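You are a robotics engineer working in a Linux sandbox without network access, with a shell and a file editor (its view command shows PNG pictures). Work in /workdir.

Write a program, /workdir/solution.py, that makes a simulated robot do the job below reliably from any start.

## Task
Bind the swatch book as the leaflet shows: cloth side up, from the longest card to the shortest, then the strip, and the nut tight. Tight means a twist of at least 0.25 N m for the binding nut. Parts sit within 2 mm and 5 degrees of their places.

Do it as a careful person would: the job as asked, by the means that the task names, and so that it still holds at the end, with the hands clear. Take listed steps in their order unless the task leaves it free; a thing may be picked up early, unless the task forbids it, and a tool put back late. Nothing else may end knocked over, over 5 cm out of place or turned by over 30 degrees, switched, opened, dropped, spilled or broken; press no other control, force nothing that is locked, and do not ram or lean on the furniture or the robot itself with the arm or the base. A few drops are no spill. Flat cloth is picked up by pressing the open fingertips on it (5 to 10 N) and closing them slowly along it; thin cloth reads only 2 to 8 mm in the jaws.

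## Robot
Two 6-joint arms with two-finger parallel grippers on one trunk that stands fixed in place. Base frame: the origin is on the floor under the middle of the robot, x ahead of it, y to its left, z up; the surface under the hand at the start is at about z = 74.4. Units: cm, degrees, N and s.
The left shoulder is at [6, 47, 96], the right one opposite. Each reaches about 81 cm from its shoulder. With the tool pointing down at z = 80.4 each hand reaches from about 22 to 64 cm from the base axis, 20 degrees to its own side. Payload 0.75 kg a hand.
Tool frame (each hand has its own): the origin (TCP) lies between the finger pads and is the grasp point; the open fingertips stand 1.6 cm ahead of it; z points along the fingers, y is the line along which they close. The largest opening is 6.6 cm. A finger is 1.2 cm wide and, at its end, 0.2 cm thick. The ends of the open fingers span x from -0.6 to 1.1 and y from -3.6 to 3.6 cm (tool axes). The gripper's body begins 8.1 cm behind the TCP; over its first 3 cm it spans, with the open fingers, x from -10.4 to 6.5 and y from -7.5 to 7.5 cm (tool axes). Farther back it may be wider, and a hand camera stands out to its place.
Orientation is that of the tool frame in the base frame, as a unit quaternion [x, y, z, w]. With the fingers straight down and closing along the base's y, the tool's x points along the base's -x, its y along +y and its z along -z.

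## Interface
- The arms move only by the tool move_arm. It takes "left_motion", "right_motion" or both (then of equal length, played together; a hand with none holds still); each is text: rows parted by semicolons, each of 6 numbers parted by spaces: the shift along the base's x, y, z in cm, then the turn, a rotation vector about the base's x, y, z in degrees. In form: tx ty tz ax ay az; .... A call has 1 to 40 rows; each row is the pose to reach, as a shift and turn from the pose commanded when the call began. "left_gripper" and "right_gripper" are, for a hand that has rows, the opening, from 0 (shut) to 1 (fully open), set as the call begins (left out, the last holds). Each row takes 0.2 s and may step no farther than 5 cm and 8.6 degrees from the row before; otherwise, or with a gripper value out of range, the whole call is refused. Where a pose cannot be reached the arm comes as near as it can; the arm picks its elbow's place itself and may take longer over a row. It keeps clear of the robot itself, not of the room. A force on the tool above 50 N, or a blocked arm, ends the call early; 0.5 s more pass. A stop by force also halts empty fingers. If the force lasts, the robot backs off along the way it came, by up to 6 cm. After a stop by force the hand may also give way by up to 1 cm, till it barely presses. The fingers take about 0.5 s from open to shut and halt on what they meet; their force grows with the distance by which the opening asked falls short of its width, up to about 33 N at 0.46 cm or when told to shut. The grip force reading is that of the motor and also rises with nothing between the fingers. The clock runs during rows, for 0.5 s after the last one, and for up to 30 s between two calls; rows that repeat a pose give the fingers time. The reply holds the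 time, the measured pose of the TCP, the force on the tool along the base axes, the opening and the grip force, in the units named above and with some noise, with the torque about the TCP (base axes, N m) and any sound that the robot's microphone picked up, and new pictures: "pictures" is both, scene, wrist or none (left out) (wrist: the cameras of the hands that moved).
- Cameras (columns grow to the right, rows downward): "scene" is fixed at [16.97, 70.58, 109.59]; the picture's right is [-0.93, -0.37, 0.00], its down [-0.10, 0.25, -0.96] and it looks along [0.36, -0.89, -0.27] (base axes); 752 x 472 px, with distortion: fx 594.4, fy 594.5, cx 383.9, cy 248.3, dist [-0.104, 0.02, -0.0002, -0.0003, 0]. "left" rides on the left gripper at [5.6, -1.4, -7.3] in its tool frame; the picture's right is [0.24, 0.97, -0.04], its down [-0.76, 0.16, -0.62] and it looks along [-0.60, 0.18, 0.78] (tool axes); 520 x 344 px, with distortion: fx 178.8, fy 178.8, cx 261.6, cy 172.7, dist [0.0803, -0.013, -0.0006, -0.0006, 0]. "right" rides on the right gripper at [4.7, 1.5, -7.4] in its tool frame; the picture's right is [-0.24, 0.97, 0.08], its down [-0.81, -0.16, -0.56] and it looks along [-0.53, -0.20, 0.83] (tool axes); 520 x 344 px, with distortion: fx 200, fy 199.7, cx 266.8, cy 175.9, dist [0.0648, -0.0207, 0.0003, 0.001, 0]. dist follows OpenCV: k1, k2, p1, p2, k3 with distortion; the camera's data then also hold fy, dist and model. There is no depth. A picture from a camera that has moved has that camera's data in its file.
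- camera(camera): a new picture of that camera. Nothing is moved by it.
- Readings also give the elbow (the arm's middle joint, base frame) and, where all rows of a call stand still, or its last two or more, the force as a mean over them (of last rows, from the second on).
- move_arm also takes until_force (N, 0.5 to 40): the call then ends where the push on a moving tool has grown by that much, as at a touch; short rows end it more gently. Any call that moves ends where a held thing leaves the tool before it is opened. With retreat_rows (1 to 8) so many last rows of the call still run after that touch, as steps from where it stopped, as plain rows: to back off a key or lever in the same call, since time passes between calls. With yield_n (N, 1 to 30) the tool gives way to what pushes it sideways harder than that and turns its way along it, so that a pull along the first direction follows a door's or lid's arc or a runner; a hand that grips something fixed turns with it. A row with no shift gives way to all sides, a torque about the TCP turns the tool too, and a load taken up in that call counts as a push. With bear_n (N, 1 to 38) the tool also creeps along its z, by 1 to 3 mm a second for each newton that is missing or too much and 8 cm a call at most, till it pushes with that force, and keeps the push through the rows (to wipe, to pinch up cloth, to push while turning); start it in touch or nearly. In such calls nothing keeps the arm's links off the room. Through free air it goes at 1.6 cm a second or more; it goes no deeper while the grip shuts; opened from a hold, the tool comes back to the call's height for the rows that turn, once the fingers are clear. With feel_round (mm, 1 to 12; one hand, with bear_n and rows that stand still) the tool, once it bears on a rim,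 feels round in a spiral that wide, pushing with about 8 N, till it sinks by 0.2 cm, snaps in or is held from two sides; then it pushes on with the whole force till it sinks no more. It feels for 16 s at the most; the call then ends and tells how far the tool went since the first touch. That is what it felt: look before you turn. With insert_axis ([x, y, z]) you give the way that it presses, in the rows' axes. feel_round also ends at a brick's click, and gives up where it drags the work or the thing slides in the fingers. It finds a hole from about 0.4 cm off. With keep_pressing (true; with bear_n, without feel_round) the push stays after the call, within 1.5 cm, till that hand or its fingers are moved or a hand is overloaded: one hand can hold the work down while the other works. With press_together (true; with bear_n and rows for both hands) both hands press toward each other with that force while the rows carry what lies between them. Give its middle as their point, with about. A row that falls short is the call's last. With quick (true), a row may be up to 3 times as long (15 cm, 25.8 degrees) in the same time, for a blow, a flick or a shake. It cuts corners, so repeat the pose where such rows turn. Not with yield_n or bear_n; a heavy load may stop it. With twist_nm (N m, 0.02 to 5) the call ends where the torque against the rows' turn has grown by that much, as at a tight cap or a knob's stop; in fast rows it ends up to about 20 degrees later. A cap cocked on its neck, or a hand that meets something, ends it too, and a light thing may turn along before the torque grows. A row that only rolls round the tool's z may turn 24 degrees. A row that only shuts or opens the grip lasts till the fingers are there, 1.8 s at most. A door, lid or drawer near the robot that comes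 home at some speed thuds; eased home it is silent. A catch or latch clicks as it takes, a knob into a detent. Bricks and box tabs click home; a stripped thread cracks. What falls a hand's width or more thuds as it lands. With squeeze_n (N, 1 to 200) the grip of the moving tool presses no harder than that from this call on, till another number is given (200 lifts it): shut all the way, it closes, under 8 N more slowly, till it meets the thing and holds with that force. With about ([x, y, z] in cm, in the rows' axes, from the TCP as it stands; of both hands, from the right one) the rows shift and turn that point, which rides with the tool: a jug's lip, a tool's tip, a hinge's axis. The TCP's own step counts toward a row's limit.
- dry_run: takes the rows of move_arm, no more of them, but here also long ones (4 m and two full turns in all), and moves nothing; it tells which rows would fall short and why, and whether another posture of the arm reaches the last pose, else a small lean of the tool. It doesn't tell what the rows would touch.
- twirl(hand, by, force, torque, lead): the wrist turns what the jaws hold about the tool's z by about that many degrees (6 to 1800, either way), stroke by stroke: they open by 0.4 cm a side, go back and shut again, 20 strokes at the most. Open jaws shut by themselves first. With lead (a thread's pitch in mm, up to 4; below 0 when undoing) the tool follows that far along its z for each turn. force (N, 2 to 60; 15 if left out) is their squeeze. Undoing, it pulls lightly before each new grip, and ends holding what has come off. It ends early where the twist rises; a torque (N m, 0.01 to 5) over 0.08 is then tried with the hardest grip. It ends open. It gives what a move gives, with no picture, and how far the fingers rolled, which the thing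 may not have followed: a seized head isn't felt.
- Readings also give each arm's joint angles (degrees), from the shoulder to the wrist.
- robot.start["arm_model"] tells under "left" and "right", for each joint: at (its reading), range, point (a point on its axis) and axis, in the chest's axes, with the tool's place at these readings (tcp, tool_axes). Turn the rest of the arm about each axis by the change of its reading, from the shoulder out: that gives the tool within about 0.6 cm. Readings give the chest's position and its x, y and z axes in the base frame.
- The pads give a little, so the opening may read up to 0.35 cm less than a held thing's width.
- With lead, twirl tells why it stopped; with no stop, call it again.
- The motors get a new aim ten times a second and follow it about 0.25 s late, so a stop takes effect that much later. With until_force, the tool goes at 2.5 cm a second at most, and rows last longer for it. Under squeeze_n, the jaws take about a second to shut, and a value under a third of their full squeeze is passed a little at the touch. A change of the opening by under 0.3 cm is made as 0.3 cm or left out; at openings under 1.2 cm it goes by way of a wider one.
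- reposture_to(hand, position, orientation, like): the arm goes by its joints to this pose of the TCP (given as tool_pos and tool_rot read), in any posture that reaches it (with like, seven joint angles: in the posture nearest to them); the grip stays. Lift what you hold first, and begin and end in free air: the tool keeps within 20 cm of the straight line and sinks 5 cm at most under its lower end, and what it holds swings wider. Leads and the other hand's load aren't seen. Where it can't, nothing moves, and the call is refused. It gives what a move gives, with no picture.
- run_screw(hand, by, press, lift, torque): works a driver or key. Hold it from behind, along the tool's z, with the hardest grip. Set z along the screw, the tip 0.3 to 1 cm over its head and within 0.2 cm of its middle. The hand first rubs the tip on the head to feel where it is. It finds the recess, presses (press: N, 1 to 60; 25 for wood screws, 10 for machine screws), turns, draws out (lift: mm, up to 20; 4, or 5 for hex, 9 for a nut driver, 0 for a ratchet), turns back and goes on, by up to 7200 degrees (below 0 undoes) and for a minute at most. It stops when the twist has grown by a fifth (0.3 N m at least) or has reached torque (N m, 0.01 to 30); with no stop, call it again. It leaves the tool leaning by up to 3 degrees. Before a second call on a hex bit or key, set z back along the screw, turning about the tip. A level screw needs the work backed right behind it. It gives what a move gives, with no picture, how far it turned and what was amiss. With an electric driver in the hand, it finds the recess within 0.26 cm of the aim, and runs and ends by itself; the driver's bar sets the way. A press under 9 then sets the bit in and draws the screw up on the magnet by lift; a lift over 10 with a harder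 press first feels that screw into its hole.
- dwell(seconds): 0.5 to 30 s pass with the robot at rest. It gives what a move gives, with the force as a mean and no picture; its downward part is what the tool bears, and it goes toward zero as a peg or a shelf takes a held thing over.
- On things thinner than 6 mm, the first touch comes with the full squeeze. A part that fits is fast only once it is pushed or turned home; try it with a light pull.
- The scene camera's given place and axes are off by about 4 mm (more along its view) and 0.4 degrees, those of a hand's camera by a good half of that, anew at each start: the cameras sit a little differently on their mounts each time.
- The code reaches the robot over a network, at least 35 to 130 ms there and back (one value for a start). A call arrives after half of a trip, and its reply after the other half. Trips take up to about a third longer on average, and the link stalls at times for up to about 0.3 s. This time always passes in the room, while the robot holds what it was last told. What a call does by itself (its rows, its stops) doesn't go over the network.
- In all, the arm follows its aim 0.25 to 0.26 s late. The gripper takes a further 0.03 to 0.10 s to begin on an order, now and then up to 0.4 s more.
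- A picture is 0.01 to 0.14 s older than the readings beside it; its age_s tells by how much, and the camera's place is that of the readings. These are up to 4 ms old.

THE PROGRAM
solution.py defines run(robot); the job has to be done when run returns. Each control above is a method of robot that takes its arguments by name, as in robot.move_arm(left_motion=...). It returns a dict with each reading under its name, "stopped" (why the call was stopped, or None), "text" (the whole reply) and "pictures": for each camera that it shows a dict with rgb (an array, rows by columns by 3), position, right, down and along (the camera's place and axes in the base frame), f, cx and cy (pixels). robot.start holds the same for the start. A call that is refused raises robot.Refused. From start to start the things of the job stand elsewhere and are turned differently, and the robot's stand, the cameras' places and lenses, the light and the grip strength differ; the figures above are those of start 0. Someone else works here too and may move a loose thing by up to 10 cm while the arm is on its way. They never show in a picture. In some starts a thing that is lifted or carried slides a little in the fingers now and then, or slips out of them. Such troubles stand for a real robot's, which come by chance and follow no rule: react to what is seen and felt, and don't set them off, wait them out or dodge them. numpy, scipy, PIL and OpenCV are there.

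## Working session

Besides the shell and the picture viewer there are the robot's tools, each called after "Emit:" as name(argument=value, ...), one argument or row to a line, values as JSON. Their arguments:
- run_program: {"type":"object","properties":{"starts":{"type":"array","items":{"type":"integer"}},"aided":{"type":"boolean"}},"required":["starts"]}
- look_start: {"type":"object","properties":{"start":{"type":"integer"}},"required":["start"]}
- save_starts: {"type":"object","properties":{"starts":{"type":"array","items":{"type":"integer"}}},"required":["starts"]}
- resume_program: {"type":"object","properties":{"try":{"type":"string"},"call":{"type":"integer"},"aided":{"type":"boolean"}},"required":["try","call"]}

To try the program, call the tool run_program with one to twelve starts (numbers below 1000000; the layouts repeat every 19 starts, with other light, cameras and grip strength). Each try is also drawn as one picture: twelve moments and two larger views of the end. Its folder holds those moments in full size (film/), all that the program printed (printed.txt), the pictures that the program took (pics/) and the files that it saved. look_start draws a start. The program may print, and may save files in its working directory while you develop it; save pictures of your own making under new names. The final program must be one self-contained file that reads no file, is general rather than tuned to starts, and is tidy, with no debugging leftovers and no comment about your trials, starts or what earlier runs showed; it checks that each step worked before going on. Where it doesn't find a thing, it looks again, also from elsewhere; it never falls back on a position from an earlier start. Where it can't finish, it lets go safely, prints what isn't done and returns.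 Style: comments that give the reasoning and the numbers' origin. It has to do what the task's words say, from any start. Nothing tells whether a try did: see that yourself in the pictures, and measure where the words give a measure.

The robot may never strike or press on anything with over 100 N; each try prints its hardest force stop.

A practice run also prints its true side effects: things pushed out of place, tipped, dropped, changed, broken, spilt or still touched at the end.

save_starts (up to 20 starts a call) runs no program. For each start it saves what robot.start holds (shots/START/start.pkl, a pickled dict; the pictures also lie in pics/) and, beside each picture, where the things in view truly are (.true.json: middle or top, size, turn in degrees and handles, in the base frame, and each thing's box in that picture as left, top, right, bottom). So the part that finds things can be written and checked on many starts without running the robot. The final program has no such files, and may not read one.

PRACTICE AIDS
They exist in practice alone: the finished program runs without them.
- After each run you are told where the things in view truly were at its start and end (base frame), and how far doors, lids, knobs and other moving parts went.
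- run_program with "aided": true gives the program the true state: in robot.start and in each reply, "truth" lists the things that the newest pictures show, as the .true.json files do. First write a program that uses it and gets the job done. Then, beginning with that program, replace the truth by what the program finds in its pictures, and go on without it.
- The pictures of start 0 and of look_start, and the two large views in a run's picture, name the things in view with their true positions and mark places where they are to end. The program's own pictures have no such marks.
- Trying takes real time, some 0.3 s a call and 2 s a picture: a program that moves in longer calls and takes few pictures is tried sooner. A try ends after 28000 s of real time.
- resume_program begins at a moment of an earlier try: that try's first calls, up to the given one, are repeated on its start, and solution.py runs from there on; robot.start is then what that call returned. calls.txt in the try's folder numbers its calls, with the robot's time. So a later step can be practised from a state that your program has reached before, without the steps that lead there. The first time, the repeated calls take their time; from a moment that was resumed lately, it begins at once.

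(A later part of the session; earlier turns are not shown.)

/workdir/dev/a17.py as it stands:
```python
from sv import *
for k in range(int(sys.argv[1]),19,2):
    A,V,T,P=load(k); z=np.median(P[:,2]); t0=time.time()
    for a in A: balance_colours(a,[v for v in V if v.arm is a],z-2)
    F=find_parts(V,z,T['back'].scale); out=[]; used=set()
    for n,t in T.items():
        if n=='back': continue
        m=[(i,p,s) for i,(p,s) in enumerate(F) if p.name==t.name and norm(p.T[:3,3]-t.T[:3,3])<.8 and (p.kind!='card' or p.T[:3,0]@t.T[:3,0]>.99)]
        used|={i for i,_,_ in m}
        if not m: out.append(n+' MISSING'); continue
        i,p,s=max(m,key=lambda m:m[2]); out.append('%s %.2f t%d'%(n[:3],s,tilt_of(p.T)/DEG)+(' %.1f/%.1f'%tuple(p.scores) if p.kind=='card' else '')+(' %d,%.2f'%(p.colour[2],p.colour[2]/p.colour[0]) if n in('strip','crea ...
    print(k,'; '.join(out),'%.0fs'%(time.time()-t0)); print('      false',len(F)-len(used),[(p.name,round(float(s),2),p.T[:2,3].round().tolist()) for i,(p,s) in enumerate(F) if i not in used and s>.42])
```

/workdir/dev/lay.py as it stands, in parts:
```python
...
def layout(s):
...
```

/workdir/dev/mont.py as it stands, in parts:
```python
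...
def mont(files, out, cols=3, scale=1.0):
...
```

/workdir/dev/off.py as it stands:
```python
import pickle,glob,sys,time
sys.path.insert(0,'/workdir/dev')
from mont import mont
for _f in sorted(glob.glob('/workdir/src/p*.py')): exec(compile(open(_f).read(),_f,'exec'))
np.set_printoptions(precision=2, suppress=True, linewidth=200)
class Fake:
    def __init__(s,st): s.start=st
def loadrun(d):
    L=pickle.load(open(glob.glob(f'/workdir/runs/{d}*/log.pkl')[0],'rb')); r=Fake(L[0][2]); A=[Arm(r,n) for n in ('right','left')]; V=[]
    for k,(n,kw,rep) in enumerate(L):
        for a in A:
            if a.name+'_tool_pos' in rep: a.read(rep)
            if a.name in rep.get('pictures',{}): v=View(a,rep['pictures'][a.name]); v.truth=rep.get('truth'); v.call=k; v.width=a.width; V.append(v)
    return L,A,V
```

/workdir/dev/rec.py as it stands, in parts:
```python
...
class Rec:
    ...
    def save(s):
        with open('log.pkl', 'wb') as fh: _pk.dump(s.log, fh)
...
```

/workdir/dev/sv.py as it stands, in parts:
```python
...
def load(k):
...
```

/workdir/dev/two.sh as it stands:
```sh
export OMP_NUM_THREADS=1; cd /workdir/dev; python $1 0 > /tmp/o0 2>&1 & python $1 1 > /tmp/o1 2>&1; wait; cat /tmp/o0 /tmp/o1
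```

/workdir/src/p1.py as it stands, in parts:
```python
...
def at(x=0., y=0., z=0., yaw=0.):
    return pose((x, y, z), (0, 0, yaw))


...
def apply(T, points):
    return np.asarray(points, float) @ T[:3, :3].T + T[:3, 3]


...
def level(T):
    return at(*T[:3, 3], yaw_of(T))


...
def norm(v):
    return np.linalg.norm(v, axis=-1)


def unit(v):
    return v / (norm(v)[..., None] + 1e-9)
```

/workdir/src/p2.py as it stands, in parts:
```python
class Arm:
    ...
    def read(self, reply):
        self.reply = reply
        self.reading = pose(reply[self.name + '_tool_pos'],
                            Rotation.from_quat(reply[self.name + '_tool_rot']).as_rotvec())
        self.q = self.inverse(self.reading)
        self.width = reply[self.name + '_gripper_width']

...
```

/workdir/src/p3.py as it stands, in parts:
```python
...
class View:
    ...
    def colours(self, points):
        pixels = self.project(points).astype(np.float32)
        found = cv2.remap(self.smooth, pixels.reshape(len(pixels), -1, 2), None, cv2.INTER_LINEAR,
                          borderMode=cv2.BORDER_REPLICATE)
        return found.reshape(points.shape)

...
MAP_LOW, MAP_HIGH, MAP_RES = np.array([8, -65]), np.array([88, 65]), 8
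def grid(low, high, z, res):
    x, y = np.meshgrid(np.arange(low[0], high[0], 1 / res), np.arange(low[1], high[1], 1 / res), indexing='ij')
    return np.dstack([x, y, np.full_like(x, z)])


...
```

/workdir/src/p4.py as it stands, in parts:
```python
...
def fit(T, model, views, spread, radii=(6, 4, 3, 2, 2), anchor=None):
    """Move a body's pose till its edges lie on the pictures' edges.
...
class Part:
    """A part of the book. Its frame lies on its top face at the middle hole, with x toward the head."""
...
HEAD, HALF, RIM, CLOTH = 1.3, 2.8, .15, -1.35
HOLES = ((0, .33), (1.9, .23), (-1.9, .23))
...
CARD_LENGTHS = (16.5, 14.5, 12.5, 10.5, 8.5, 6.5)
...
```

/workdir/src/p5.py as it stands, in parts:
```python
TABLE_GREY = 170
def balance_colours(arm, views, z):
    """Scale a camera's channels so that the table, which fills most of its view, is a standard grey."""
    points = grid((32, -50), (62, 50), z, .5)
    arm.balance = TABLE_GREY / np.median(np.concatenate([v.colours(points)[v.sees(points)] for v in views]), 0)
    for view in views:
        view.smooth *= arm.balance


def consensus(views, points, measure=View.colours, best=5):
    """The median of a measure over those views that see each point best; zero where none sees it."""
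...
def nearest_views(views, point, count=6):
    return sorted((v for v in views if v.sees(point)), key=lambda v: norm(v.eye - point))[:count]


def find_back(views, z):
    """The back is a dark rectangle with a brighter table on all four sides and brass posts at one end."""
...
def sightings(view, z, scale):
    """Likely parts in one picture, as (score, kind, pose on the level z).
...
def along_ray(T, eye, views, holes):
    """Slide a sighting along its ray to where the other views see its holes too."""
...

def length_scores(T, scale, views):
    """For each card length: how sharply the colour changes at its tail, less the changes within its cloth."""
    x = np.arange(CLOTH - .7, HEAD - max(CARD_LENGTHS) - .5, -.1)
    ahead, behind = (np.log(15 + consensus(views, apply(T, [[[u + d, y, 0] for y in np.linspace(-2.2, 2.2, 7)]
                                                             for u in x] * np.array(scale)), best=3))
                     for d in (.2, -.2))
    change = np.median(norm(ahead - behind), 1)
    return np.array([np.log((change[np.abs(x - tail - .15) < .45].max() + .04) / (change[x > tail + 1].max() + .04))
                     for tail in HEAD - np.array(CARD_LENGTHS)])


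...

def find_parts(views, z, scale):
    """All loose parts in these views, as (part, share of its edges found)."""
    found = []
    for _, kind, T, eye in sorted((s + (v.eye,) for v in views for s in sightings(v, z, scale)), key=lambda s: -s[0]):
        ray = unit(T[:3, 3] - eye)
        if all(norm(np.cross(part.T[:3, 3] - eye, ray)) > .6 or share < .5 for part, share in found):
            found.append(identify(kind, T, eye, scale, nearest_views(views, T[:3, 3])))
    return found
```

View /workdir/start0/pics/000_scene.png

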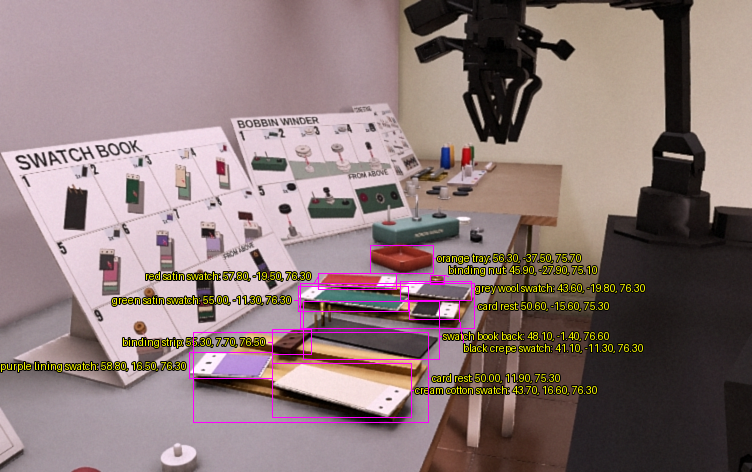

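```bash
cd /workdir/dev && python lay.py && python - <<'E'
from lay import layout
for s in (0,4,11,18):
    print(s)
    for k,t in layout(s).items(): print('  ',k,t['centre'],t['size'],t['yaw'])
E
```

```text
0
   swatch book back [48.1, -1.4, 76.6] [7.0, 19.0, 4.3] -94.0
   green satin swatch [55.0, -11.3, 76.3] [5.8, 17.0, 0.3] -87.0
   cream cotton swatch [43.7, 16.6, 76.3] [5.8, 15.0, 0.3] 85.0
   red satin swatch [57.8, -19.5, 76.3] [5.8, 12.9, 0.3] 102.0
   grey wool swatch [43.6, -19.8, 76.3] [5.8, 10.8, 0.3] -87.0
   purple lining swatch [58.8, 16.5, 76.3] [5.8, 8.8, 0.3] -73.0
   black crepe swatch [41.1, -11.3, 76.3] [5.8, 6.7, 0.3] 97.0
   binding strip [55.3, 7.7, 76.5] [5.8, 2.7, 0.8] -88.0
   binding nut [45.9, -27.9, 75.1] [2.6, 2.6, 1.4] -15.0
   card rest R [50.6, -15.6, 75.3] [13.6, 26.2, 1.7] -87.0
   card rest L [50.0, 11.9, 75.3] [13.6, 26.2, 1.7] -88.0
   orange tray [56.3, -37.5, 75.7] [10.4, 8.7, 2.6] -29.0
4
   swatch book back [46.1, -11.9, 76.0] [6.5, 17.5, 4.0] -108.0
   green satin swatch [59.6, 2.5, 75.8] [5.3, 15.7, 0.3] 73.0
   cream cotton swatch [40.0, -20.3, 75.8] [5.3, 13.8, 0.3] -107.0
   red satin swatch [58.9, -7.4, 75.8] [5.3, 11.9, 0.3] -108.0
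   grey wool swatch [44.2, -2.5, 75.8] [5.3, 10.0, 0.3] -109.0
   purple lining swatch [55.5, -23.9, 75.8] [5.3, 8.1, 0.3] 85.0
   black crepe swatch [44.9, 7.0, 75.8] [5.3, 6.2, 0.3] 64.0
   binding strip [51.9, -31.3, 76.1] [5.3, 2.5, 0.8] 173.0
   binding nut [42.4, -41.7, 74.7] [2.4, 2.4, 1.3] 174.0
   card rest R [53.5, -0.5, 74.8] [14.0, 28.8, 1.7] -108.0
   orange tray [41.3, -52.2, 75.3] [11.5, 8.7, 2.6] -84.0
11
   swatch book back [38.1, -6.6, 75.2] [7.1, 19.3, 4.4] -101.0
   green satin swatch [38.0, 14.8, 74.8] [5.9, 17.3, 0.3] 97.0
   cream cotton swatch [27.3, -23.5, 74.8] [5.9, 15.2, 0.3] 89.0
   red satin swatch [39.4, 4.8, 74.8] [5.9, 13.1, 0.3] 95.0
   grey wool swatch [25.6, 4.7, 74.8] [5.9, 11.0, 0.3] 94.0
   purple lining swatch [41.6, -27.3, 74.8] [5.9, 8.9, 0.3] 67.0
   black crepe swatch [23.7, 14.8, 74.8] [5.9, 6.8, 0.3] 85.0
   binding strip [35.8, -34.9, 75.1] [5.9, 2.7, 0.8] -105.0
   binding nut [43.9, -23.6, 73.9] [2.6, 2.6, 1.5] -103.0
   card rest L [33.0, 9.8, 73.8] [14.5, 26.4, 1.7] -91.0
   card rest R [32.0, -29.0, 73.8] [14.5, 26.4, 1.7] -105.0
   leaflet [62.4, -23.9, 86.7] [43.5, 19.9, 27.4] -99.0
   jar lid [43.4, 27.0, 74.2] [3.2, 3.2, 2.4] -146.0
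   orange tray [24.1, -47.8, 74.3] [10.3, 9.1, 2.6] -46.0
   chalk jar [36.2, 34.5, 75.4] [3.2, 3.2, 4.7] -118.0
   puffer bulb [50.2, 33.8, 75.8] [4.0, 4.0, 5.6] -106.0
18
   swatch book back [32.5, -0.9, 75.3] [7.2, 19.6, 4.4] 87.0
   green satin swatch [48.5, -18.1, 75.0] [6.0, 17.6, 0.3] 86.0
   cream cotton swatch [29.3, 20.6, 75.0] [6.0, 15.4, 0.3] 95.0
   red satin swatch [50.0, -27.6, 75.0] [6.0, 13.3, 0.3] 81.0
   grey wool swatch [34.3, -25.7, 75.0] [6.0, 11.2, 0.3] 80.0
   purple lining swatch [45.6, 21.4, 75.0] [6.0, 9.0, 0.3] -92.0
   black crepe swatch [32.7, -17.0, 75.0] [6.0, 6.9, 0.3] -103.0
   binding strip [43.0, 12.8, 75.3] [6.0, 2.8, 0.9] -84.0
   binding nut [51.8, 5.0, 73.9] [2.7, 2.7, 1.5] 95.0
   card rest L [36.7, 16.5, 74.0] [13.5, 29.9, 1.7] -84.0
   card rest R [42.8, -22.2, 74.0] [13.5, 29.9, 1.7] -94.0
   jar lid [40.6, 34.0, 74.3] [3.3, 3.3, 2.4] -130.0
   orange tray [34.9, -43.5, 74.3] [11.1, 9.6, 2.4] -104.0
   nozzle slider [28.7, 38.6, 74.5] [11.6, 4.0, 2.7] -43.0
   chalk jar [36.2, 44.3, 75.6] [3.3, 3.3, 4.9] -64.0
   puffer bulb [42.9, 45.3, 76.0] [4.1, 4.1, 5.8] -37.0
```

View /workdir/v/a.png

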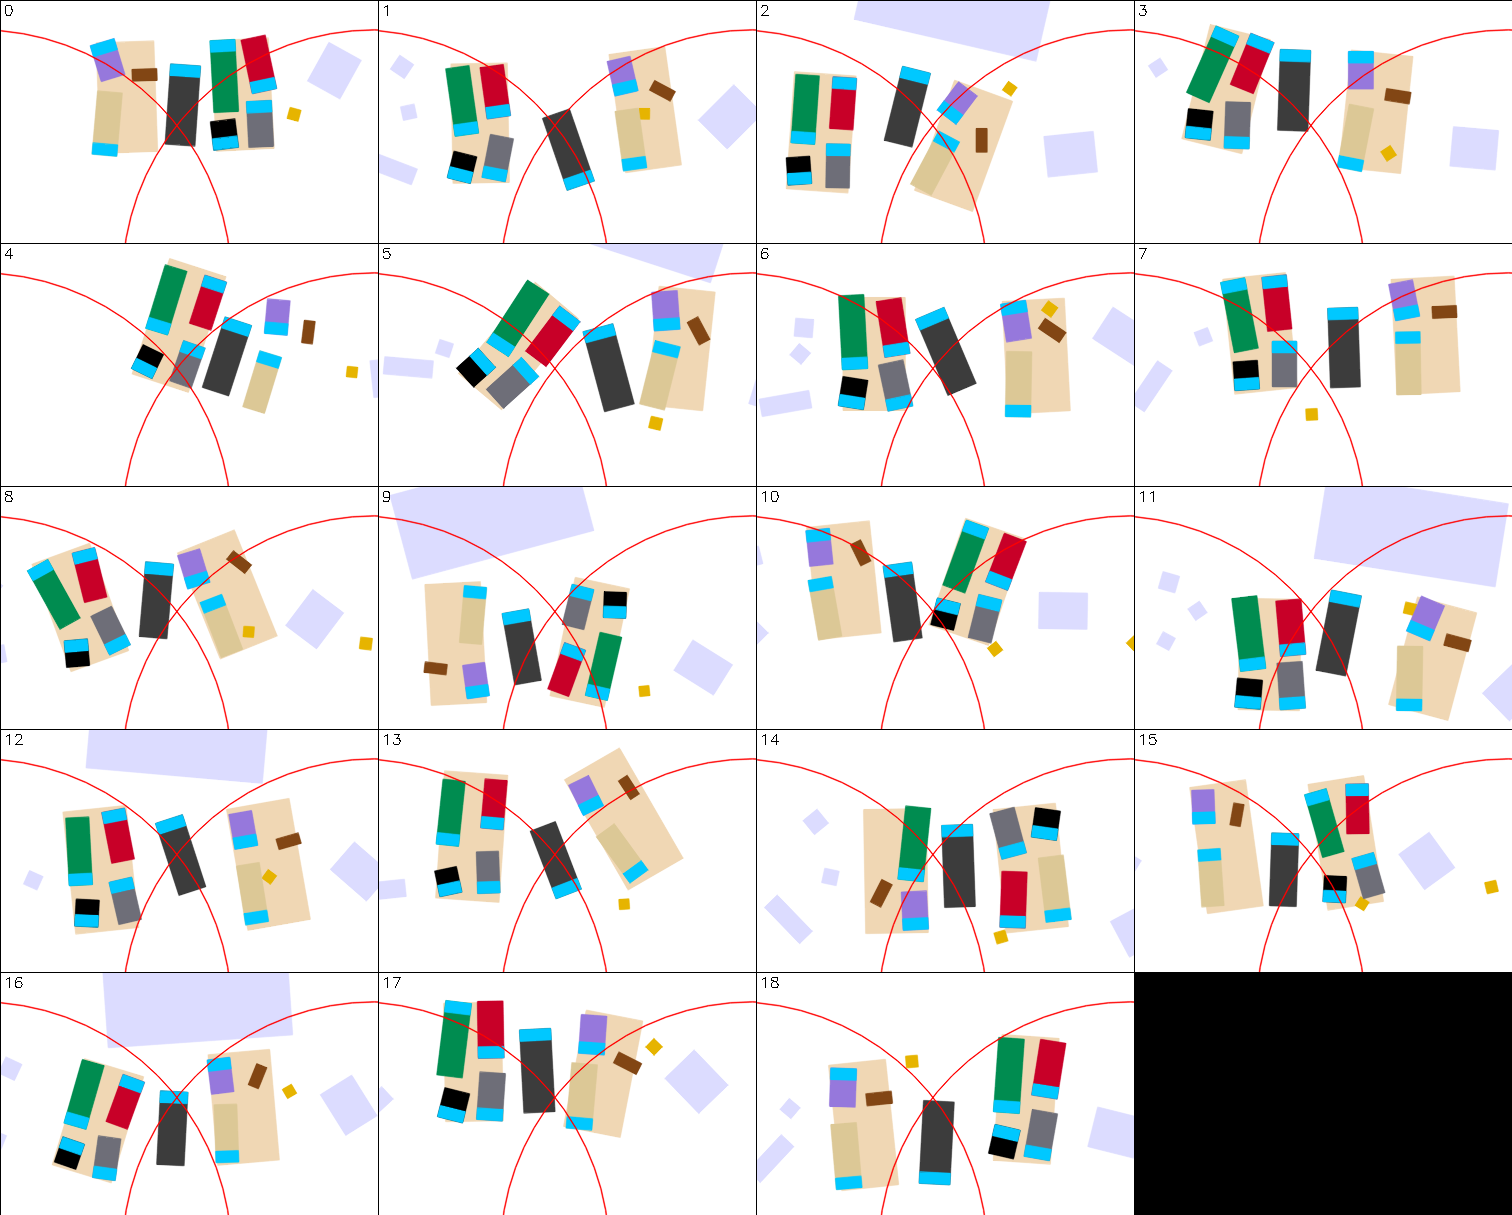

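```bash
cd /workdir && python - <<'E'
s=open('src/p5.py').read()
a=s.index('def length_scores'); b=s.index('def find_parts')
s=s[:a]+'''def contrast(views, points, step):
    """How much the colour differs between the two sides of each point."""
    def measure(view, points):
        return norm(np.log((15 + view.colours(points + step)) / (15 + view.colours(points - step))))[..., None]
    return consensus(views, points, measure, 3)[..., 0]


def length_scores(T, scale, views):
    """For each card length: the contrast at its tail and along its sides, against that within its cloth."""
    x = np.arange(CLOTH - .7, HEAD - max(CARD_LENGTHS) - .5, -.1)
    points = apply(T, scale * np.array([[[u, y, 0] for y in np.linspace(-HALF, HALF, 9)] for u in x]))
    across = np.median(contrast(views, points[:, 1:-1], .2 * T[:3, 0]), 1) + .04
    sides = contrast(views, points[:, [0, -1]], .3 * T[:3, 1]) + .04
    return np.array([np.log(across[np.abs(x - tail - RIM) < .45].max() / across[x > tail + 1].max())
                     + np.log(np.percentile(sides[x > tail], 30, 0)).mean() for tail in HEAD - np.array(CARD_LENGTHS)])


def identify(kind, T, eye, scale, views):
    """Make a part of a sighting. Returns it and the share of its edges that were found."""
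    part, near = Part('nut' if kind == 'nut' else 'strip', scale, T), nearest_views(views, T[:3, 3])
    part.T = along_ray(T, eye, near, [0] if kind == 'nut' else [y * scale for y, _ in HOLES])
    spread = [.3, .3, .3, .03, .03, .1, 1e-5]
    if kind == 'plate':
        colour = np.median(consensus(near, apply(part.T, [[x, y, 0] for x in (-.7, .7) for y in (-1, 1)])), 0)
        part.colour = colour  #DBG
        if colour[2] > .86 * colour[0] and colour[2] > .5 * TABLE_GREY:
            options = []
            for turn in (0, np.pi):
                card = Part('card', scale, part.T @ at(yaw=turn), min(CARD_LENGTHS))
                T = level(fit(card.T, card.edges, near, spread, (4, 3, 2))[0])
                options += [(score, length, T) for score, length in zip(length_scores(T, scale, views), CARD_LENGTHS)]
            score, length, T = max(options, key=lambda option: option[0])
            part = Part('card', scale, T, length)
            part.colour, part.scores = colour, np.sort([o[0] for o in options])[::-1][:2]  #DBG
    part.T, _, share, _ = fit(part.T, part.edges, near, spread, (4, 3, 2, 2))
    return part, share


'''+s[b:]
s=s.replace("identify(kind, T, eye, scale, nearest_views(views, T[:3, 3])))","identify(kind, T, eye, scale, views))")
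open('src/p5.py','w').write(s)
E
time sh dev/two.sh a17.py
```

```text
0 gre 0.83 t1 2.4/-0.3; cre 0.69 t0 2.6/0.0 290,1.17; red 0.79 t0 1.9/-0.2; gre 0.80 t1 2.0/-0.8; pur 0.81 t1 2.5/-0.2; bla 0.85 t0 3.1/-1.9; str 0.93 t1 68,0.51; nut 0.86 t0 9s
      false 45 [('nut', 0.49, [55.0, 10.0]), ('nut', 0.48, [55.0, 6.0]), ('strip', 0.6, [55.0, 10.0]), ('strip', 0.52, [55.0, 6.0])]
2 gre 0.74 t1 1.7/1.3; cre 0.62 t0 2.8/-0.3 236,1.02; red 0.81 t1 1.7/-0.7; gre 0.90 t1 1.7/0.2; pur 0.76 t0 1.2/-0.6; bla 0.79 t1 2.7/-2.5; str 0.90 t0 110,0.82; nut 0.81 t0 9s
      false 45 [('strip', 0.47, [55.0, 4.0]), ('strip', 0.46, [55.0, 4.0]), ('strip', 0.47, [55.0, 4.0]), ('strip', 0.44, [55.0, 4.0]), ('strip', 0.44, [55.0, 4.0]), ('strip', 0.44, [55.0, 4.0]), ('strip', 0.44, [55.0, 4.0]), ('strip', 0.45, [55.0, 4.0]), ('strip', 0.56, [42.0, -12.0])]
4 gre 0.77 t0 1.7/-0.2; cre 0.64 t1 3.0/-0.1 269,1.14; red 0.79 t1 2.2/-0.4; gre 0.90 t1 1.4/-1.2; pur 0.88 t0 1.1/-0.4; bla 0.82 t1 2.8/-2.6; str 0.92 t0 66,0.61; nut 0.96 t0 9s
      false 54 [('card 6', 0.44, [43.0, 6.0]), ('strip', 0.55, [54.0, -31.0])]
6 gre 0.80 t0 1.0/-0.9; cre 0.69 t1 1.9/-0.3 213,1.04; red 0.73 t0 1.6/-0.6; gre 0.82 t0 0.8/-1.2; pur 0.87 t2 2.6/-0.7; bla 0.86 t1 2.9/-2.9; str 0.95 t0 73,0.62; nut 0.91 t0 9s
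      false 35 [('nut', 0.52, [54.0, -27.0]), ('nut', 0.51, [52.0, -30.0]), ('strip', 0.43, [51.0, -28.0])]
8 gre 0.89 t0 1.9/-0.3; cre 0.73 t0 2.9/0.5 224,1.11; red 0.83 t0 1.5/-0.0; gre 0.93 t0 1.6/-0.9; pur 0.84 t0 1.3/0.0; bla 0.92 t0 3.2/-1.1; str 0.99 t0 65,0.65; nut 0.86 t0 9s
      false 77 [('strip', 0.42, [53.0, 4.0]), ('strip', 0.43, [53.0, 4.0]), ('strip', 0.42, [53.0, 4.0]), ('strip', 0.43, [53.0, 4.0]), ('strip', 0.43, [53.0, 4.0]), ('strip', 0.44, [54.0, -15.0])]
10 gre 0.82 t1 1.9/-0.3; cre 0.64 t2 2.7/-0.6 201,1.03; red 0.79 t0 1.6/-0.4; gre 0.89 t1 1.6/-0.5; pur 0.79 t2 0.5/-1.1; bla 0.84 t2 2.9/0.4; str 0.93 t0 75,0.60; nut 0.81 t0 8s
      false 37 [('card 6', 0.45, [44.0, -5.0]), ('card 6', 0.43, [45.0, -2.0]), ('strip', 0.47, [33.0, 47.0])]
12 gre 0.79 t2 2.1/1.6; cre 0.62 t0 0.5/-0.3 169,1.01; red 0.61 t1 1.8/-0.3; gre 0.82 t1 1.5/-0.9; pur 0.72 t0 1.2/-0.5; bla 0.82 t0 3.0/-3.1; str 0.90 t0 64,0.59; nut 0.83 t0 8s
      false 40 [('nut', 0.43, [47.0, -28.0]), ('strip', 0.5, [46.0, -25.0]), ('strip', 0.5, [46.0, -25.0])]
14 gre 0.66 t0 1.8/-0.5; cre 0.61 t1 1.5/-0.3 200,1.04; red 0.76 t0 1.9/-0.3; gre 0.74 t0 1.5/-0.6; pur 0.81 t0 1.1/-0.5; bla 0.80 t1 2.8/-1.9; str 0.95 t0 68,0.65; nut 0.87 t0 8s
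      false 42 [('nut', 0.43, [32.0, 13.0]), ('strip', 0.48, [36.0, 12.0]), ('strip', 0.42, [37.0, 7.0])]
16 gre 0.88 t0 0.9/0.9; cre 0.64 t0 1.9/0.6 238,1.05; red 0.85 t1 1.7/-0.6; gre 0.84 t0 1.9/-0.6; pur 0.84 t1 1.2/-0.8; bla 0.89 t1 3.3/0.3; str 0.86 t1 121,0.76; nut 0.81 t0 12s
      false 58 [('nut', 0.59, [50.0, -20.0]), ('nut', 0.47, [59.0, 11.0]), ('nut', 0.51, [46.0, -18.0])]
18 gre 0.74 t0 1.4/-0.3; cre 0.68 t0 2.0/-0.4 222,1.05; red 0.71 t1 1.9/-0.4; gre 0.79 t1 1.6/-0.4; pur 0.83 t1 1.5/-0.6; bla 0.83 t1 3.0/-1.0; str 0.95 t0 84,0.66; nut 0.90 t0 9s
      false 43 [('nut', 0.43, [43.0, 15.0]), ('nut', 0.46, [43.0, 11.0]), ('strip', 0.51, [43.0, 15.0])]
1 gre 0.85 t0 2.1/-0.3; cre 0.67 t1 1.6/-0.6 200,1.03; red 0.79 t0 2.1/-0.2; gre 0.84 t0 1.8/-0.3; pur 0.86 t2 1.0/-0.4; bla 0.93 t0 3.3/-0.8; str 0.93 t0 56,0.57; nut 0.69 t0 12s
      false 68 [('nut', 0.55, [52.0, -24.0]), ('card 6', 0.46, [31.0, 21.0]), ('nut', 0.59, [51.0, -27.0]), ('strip', 0.42, [38.0, 60.0]), ('strip', 0.47, [33.0, 42.0]), ('card 1', 0.47, [32.0, -19.0])]
3 gre 0.80 t1 2.1/-0.1; cre 0.65 t0 1.1/0.1 206,1.04; red 0.79 t1 2.1/-0.1; gre 0.85 t1 1.5/-0.7; pur 0.72 t1 1.0/-1.2; bla 0.87 t1 2.9/-3.2; str 0.86 t1 86,0.63; nut 0.80 t0 7s
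      false 22 [('strip', 0.44, [59.0, 4.0]), ('strip', 0.44, [59.0, 4.0]), ('nut', 0.5, [51.0, -19.0]), ('nut', 0.48, [50.0, -22.0]), ('strip', 0.43, [59.0, 4.0]), ('strip', 0.43, [59.0, 4.0]), ('strip', 0.49, [50.0, -19.0]), ('strip', 0.44, [59.0, 4.0]), ('strip', 0.49, [59.0, 19.0])]
5 gre 0.83 t0 1.8/-0.3; cre 0.70 t1 3.3/0.2 249,1.07; red 0.85 t0 2.4/0.1; gre 0.78 t0 2.4/-0.1; pur 0.83 t0 1.0/-0.6; bla 0.85 t1 3.5/-2.7; str 0.94 t0 61,0.58; nut 0.85 t0 11s
      false 53 [('nut', 0.6, [54.0, -33.0]), ('strip', 0.48, [50.0, -33.0])]
7 gre 0.79 t0 1.3/-0.6; cre 0.63 t1 2.6/-0.4 197,1.04; red 0.71 t1 2.2/-0.2; gre 0.79 t1 2.1/-1.2; pur 0.65 t1 0.0/-1.1; bla 0.86 t1 2.8/-2.8; str 0.84 t1 63,0.56; nut 0.76 t0 8s
      false 28 []
9 gre 0.91 t0 2.1/-0.3; cre 0.71 t1 1.9/-0.1 219,1.06; red 0.87 t0 1.8/-0.5; gre 0.92 t1 1.9/-0.8; pur 0.95 t0 2.0/-0.1; bla 0.87 t0 3.3/-0.6; str 0.92 t0 56,0.64; nut 0.85 t0 13s
      false 96 [('strip', 0.54, [26.0, -53.0]), ('nut', 0.43, [56.0, 29.0]), ('strip', 0.5, [30.0, 28.0])]
11 gre 0.93 t1 1.7/-0.2; cre 0.68 t1 3.1/0.3 213,0.99; red 0.87 t0 1.4/-0.8; gre 0.86 t0 1.6/-0.5; pur 0.89 t1 1.4/-0.5; bla 0.87 t0 3.1/-2.8; str 0.89 t0 78,0.69; nut 0.88 t0 19s
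      false 143 [('nut', 0.57, [35.0, -37.0]), ('strip', 0.57, [36.0, -33.0]), ('strip', 0.46, [29.0, 13.0]), ('strip', 0.49, [38.0, -24.0]), ('strip', 0.44, [42.0, -24.0]), ('strip', 0.43, [42.0, -24.0]), ('strip', 0.57, [51.0, 63.0]), ('strip', 0.42, [51.0, 59.0]), ('strip', 0.46, [29.0, 13.0]), ('strip', 0.45, [29.0, 13.0]), ('strip', 0.46, [41.0, -24.0]), ('strip', 0.46, [41.0, -24.0]), ('strip', 0.45, [41.0, -24.0]), ('strip', 0.46, [41.0, -24.0])]
13 gre 0.83 t1 0.3/-0.5; cre 0.67 t1 1.8/-0.5 239,1.07; red 0.66 t0 1.2/-0.1; gre 0.83 t0 0.7/-1.0; pur 0.77 t0 0.2/-1.0; bla 0.84 t1 3.0/-3.8; str 0.93 t1 79,0.58; nut 0.94 t0 10s
      false 54 [('strip', 0.49, [58.0, -17.0]), ('strip', 0.5, [59.0, -16.0]), ('strip', 0.45, [57.0, -17.0]), ('strip', 0.48, [58.0, -16.0]), ('strip', 0.44, [59.0, -15.0]), ('strip', 0.49, [58.0, -17.0]), ('strip', 0.47, [58.0, -17.0]), ('strip', 0.44, [59.0, -16.0]), ('strip', 0.43, [57.0, -18.0]), ('strip', 0.42, [64.0, -15.0])]
15 gre 0.80 t0 1.4/-0.5; cre 0.63 t1 2.2/-0.2 226,1.10; red 0.78 t0 2.2/-0.0; gre 0.91 t0 1.8/0.5; pur 0.65 t1 0.1/-0.8; bla 0.87 t0 3.1/-1.6; str 0.93 t1 74,0.66; nut 0.88 t0 11s
      false 79 [('nut', 0.47, [33.0, -13.0]), ('strip', 0.47, [51.0, 18.0])]
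17 gre 0.88 t1 2.1/-0.6; cre 0.66 t0 2.4/0.2 290,1.05; red 0.77 t0 1.0/-0.4; gre 0.93 t0 2.0/-0.7; pur 0.81 t0 0.2/-0.8; bla 0.90 t1 3.4/-3.4; str 0.85 t0 91,0.76; nut 0.89 t0 9s
      false 56 [('strip', 0.44, [58.0, 5.0]), ('strip', 0.42, [58.0, 5.0]), ('strip', 0.42, [53.0, 17.0]), ('card 6', 0.44, [54.0, 13.0]), ('card 6', 0.42, [39.0, 22.0]), ('strip', 0.43, [58.0, 5.0]), ('strip', 0.42, [53.0, 17.0])]
real	1m39.734s
user	2m52.752s
sys	0m11.795s
```

```bash
cd /workdir && python - <<'E'
s=open('src/p5.py').read()
a=s.index('def identify')
s=s[:a]+'''def identify(kind, T, eye, scale, views):
    """What a sighting may be, as a list of (merit, part). A card may point either way from its holes."""
    part, near = Part('nut' if kind == 'nut' else 'strip', scale, T), nearest_views(views, T[:3, 3])
    part.T = along_ray(T, eye, near, [0] if kind == 'nut' else [y * scale for y, _ in HOLES])
    spread = [.3, .3, .3, .03, .03, .1, 1e-5]
    red, _, blue = np.median(consensus(near, apply(part.T, [[x, y, 0] for x in (-.7, .7) for y in (-1, 1)])), 0)
    options = [(0, part)]
    # A card's head is white, the strip is brown.
    if kind == 'plate' and blue > .86 * red and blue > .5 * TABLE_GREY:
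        options = []
        for turn in (0, np.pi):
            card = Part('card', scale, part.T @ at(yaw=turn), min(CARD_LENGTHS))
            T = level(fit(card.T, card.edges, near, spread, (4, 3, 2))[0])
            scores = length_scores(T, scale, views)
            options.append((scores.max() / 10, Part('card', scale, T, CARD_LENGTHS[scores.argmax()])))
    found = []
    for score, part in options:
        part.T, _, share, _ = fit(part.T, part.edges, near, spread, (4, 3, 2, 2))
        part.share = share  #DBG
        if share + score > .56:
            found.append((share + score, part))
    return found


def find_parts(views, z, scale):
    """The loose parts in these views, by name. Each name and each place goes to its best claimant."""
    found, parts = [], {}
    for _, kind, T, eye in sorted((s + (v.eye,) for v in views for s in sightings(v, z, scale)), key=lambda s: -s[0]):
        if all(norm(np.cross(part.T[:3, 3] - eye, unit(T[:3, 3] - eye))) > .6 or merit < .7 for merit, part in found):
            found += identify(kind, T, eye, scale, views)
    for merit, part in sorted(found, key=lambda f: -f[0]):
        if part.name not in parts and all(norm(part.T[:3, 3] - p.T[:3, 3]) > 2.2 * scale for p in parts.values()):
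            parts[part.name] = part
            part.merit = merit  #DBG
    return parts


def bare_table(views, z):
    """A map, 2 cells per cm, of how far each place is from anything that is not plain, even, table-grey."""
    def measure(view, points):
        light = np.log((view.colours(points) + 15) / (TABLE_GREY + 15))
        edge = cv2.morphologyEx(light, cv2.MORPH_GRADIENT, np.ones((3, 3))).max(-1)
        return np.dstack([edge, np.ptp(light, axis=-1), np.exp(light.mean(-1))])

    edge, tint, light = np.moveaxis(consensus(views, grid(MAP_LOW, MAP_HIGH, z, 2), measure), -1, 0)
    plain = (edge < .12) & (tint < .16) & (light > .55) & (light < 1.5)
    return cv2.distanceTransform(np.pad(plain[1:-1, 1:-1], 1).astype(np.uint8), cv2.DIST_L2, 5) / 2
'''
open('src/p5.py','w').write(s)
E
cat > dev/a18.py <<'E'
from sv import *
for k in range(int(sys.argv[1]),19,2):
    A,V,T,P=load(k); z=np.median(P[:,2]); t0=time.time()
    for a in A: balance_colours(a,[v for v in V if v.arm is a],z-2)
    f='/workdir/v/found_%d.pkl'%k
    if not os.path.exists(f):
        back=find_back(V,z-1.5); parts=find_parts(V,z,back.scale); parts['back']=back
        pickle.dump({n:(p.kind,p.scale,p.T,p.length) for n,p in parts.items()},open(f,'wb'))
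        print(k,[(t.name,round(float(parts[t.name].merit),2)) if t.name in parts and norm(parts[t.name].T[:3,3]-t.T[:3,3])<.8 and (t.kind!='card' or parts[t.name].T[:3,0]@t.T[:3,0]>.99) else t.name+' WRONG' for t in T.values() if t.kind!='back'])
    back=Part(*pickle.load(open(f,'rb'))['back']); tz=back.T[2,3]-back.thick
    D=bare_table(V,tz); im=np.clip(consensus(V,grid(MAP_LOW,MAP_HIGH,tz,2)),0,255)
    im[D>0]=im[D>0]*[.8,.8,1.2]; im[D>2.5]=im[D>2.5]*[.8,1.4,.6]
    np.save('/workdir/v/bare_%d.npy'%k,D); np.save('/tmp/b%d.npy'%k,np.clip(im,0,255).astype(np.uint8)[::-1,::-1])
E
time sh dev/two.sh a18.py; cd dev; python -c "
import numpy as np; from mont import mont
mont([np.load('/tmp/b%d.npy'%k) for k in range(19)],'/workdir/v/a.png',4,1.5)"
```

```text
back [(-0.05, np.float64(1.029)), (0.22, np.float64(1.029))]
0 [('card 1', 1.03), ('card 2', 0.95), ('card 3', 0.99), ('card 4', 0.96), ('card 5', 1.06), ('card 6', 1.15), ('strip', 0.92), ('nut', 0.87)]
back [(-0.04, np.float64(0.978)), (0.15, np.float64(0.978))]
2 [('card 1', 0.91), ('card 2', 0.9), ('card 3', 0.98), ('card 4', 1.07), ('card 5', 0.88), ('card 6', 1.06), ('strip', 0.9), ('nut', 0.8)]
back [(-0.05, np.float64(0.948)), (0.18, np.float64(0.948))]
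4 [('card 1', 0.93), ('card 2', 0.94), ('card 3', 1.0), ('card 4', 1.03), ('card 5', 0.98), ('card 6', 1.08), ('strip', 0.91), ('nut', 0.96)]
back [(0.29, np.float64(1.06)), (0.02, np.float64(1.06))]
6 [('card 1', 0.91), ('card 2', 0.88), ('card 3', 0.89), ('card 4', 0.9), ('card 5', 1.12), ('card 6', 1.14), ('strip', 0.95), ('nut', 0.91)]
back [(-0.02, np.float64(0.961)), (0.23, np.float64(0.961))]
8 [('card 1', 1.07), ('card 2', 1.01), ('card 3', 0.98), ('card 4', 1.08), ('card 5', 0.97), ('card 6', 1.23), ('strip', 0.99), ('nut', 0.87)]
back [(0.23, np.float64(0.986)), (-0.01, np.float64(0.986)), (-0.02, np.float64(1.769)), (-0.01, np.float64(1.77))]
10 [('card 1', 1.02), ('card 2', 0.91), ('card 3', 0.95), ('card 4', 1.05), ('card 5', 0.85), ('card 6', 1.13), ('strip', 0.93), ('nut', 0.81)]
back [(0.24, np.float64(0.973)), (-0.03, np.float64(0.973))]
12 [('card 1', 0.99), ('card 2', 0.67), ('card 3', 0.79), ('card 4', 0.97), ('card 5', 0.84), ('card 6', 1.12), ('strip', 0.9), ('nut', 0.83)]
back [(0.19, np.float64(1.053)), (-0.01, np.float64(1.053)), (0.0, np.float64(1.003)), (0.0, np.float64(1.004))]
14 [('card 1', 0.85), ('card 2', 0.76), ('card 3', 0.94), ('card 4', 0.9), ('card 5', 0.91), ('card 6', 1.09), ('strip', 0.95), ('nut', 0.87)]
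back [(0.31, np.float64(0.945)), (0.04, np.float64(0.945)), (0.03, np.float64(1.648))]
16 [('card 1', 0.98), ('card 2', 0.83), ('card 3', 1.02), ('card 4', 1.03), ('card 5', 0.96), ('card 6', 1.22), ('strip', 0.86), ('nut', 0.81)]
back [(0.15, np.float64(1.06)), (0.0, np.float64(1.06)), (0.0, np.float64(1.01)), (0.0, np.float64(1.009))]
18 [('card 1', 0.87), ('card 2', 0.88), ('card 3', 0.9), ('card 4', 0.94), ('card 5', 0.97), ('card 6', 1.09), ('strip', 0.95), ('nut', 0.9)]
back [(-0.01, np.float64(0.977)), (0.22, np.float64(0.977))]
1 [('card 1', 1.07), ('card 2', 0.84), ('card 3', 1.0), ('card 4', 1.02), ('card 5', 0.96), ('card 6', 1.26), ('strip', 0.93), ('nut', 0.7)]
back [(0.16, np.float64(1.037)), (-0.01, np.float64(1.037))]
3 [('card 1', 1.01), ('card 2', 0.76), ('card 3', 0.99), ('card 4', 1.0), ('card 5', 0.82), ('card 6', 1.16), ('strip', 0.86), ('nut', 0.8)]
back [(0.33, np.float64(1.064)), (-0.01, np.float64(1.064)), (-0.03, np.float64(1.552))]
5 [('card 1', 1.0), ('card 2', 1.02), ('card 3', 1.09), ('card 4', 1.01), ('card 5', 0.93), ('card 6', 1.2), ('strip', 0.94), ('nut', 0.86)]
back [(0.19, np.float64(1.018)), (-0.01, np.float64(1.018))]
7 [('card 1', 0.91), ('card 2', 0.87), ('card 3', 0.93), ('card 4', 0.98), ('card 5', 0.65), ('card 6', 1.12), ('strip', 0.84), ('nut', 0.77)]
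back [(0.22, np.float64(0.926)), (0.01, np.float64(0.926))]
9 [('card 1', 1.07), ('card 2', 0.91), ('card 3', 1.05), ('card 4', 1.09), ('card 5', 1.15), ('card 6', 1.18), ('strip', 0.92), ('nut', 0.86)]
back [(0.03, np.float64(1.051)), (0.31, np.float64(1.051))]
11 [('card 1', 1.11), ('card 2', 0.99), ('card 3', 1.01), ('card 4', 1.03), ('card 5', 1.04), ('card 6', 1.18), ('strip', 0.89), ('nut', 0.88)]
back [(-0.04, np.float64(0.928)), (0.14, np.float64(0.928))]
13 [('card 1', 0.86), ('card 2', 0.84), ('card 3', 0.78), ('card 4', 0.9), ('card 5', 0.79), ('card 6', 1.14), ('strip', 0.93), ('nut', 0.94)]
back [(0.23, np.float64(0.929)), (0.02, np.float64(0.929))]
15 [('card 1', 0.89), ('card 2', 0.84), ('card 3', 0.99), ('card 4', 1.02), ('card 5', 0.65), ('card 6', 1.15), ('strip', 0.93), ('nut', 0.89)]
back [(0.17, np.float64(1.067)), (-0.05, np.float64(1.067))]
17 [('card 1', 1.07), ('card 2', 0.9), ('card 3', 0.88), ('card 4', 1.12), ('card 5', 0.82), ('card 6', 1.23), ('strip', 0.86), ('nut', 0.89)]
real	2m18.627s
user	4m13.131s
sys	0m12.695s
```

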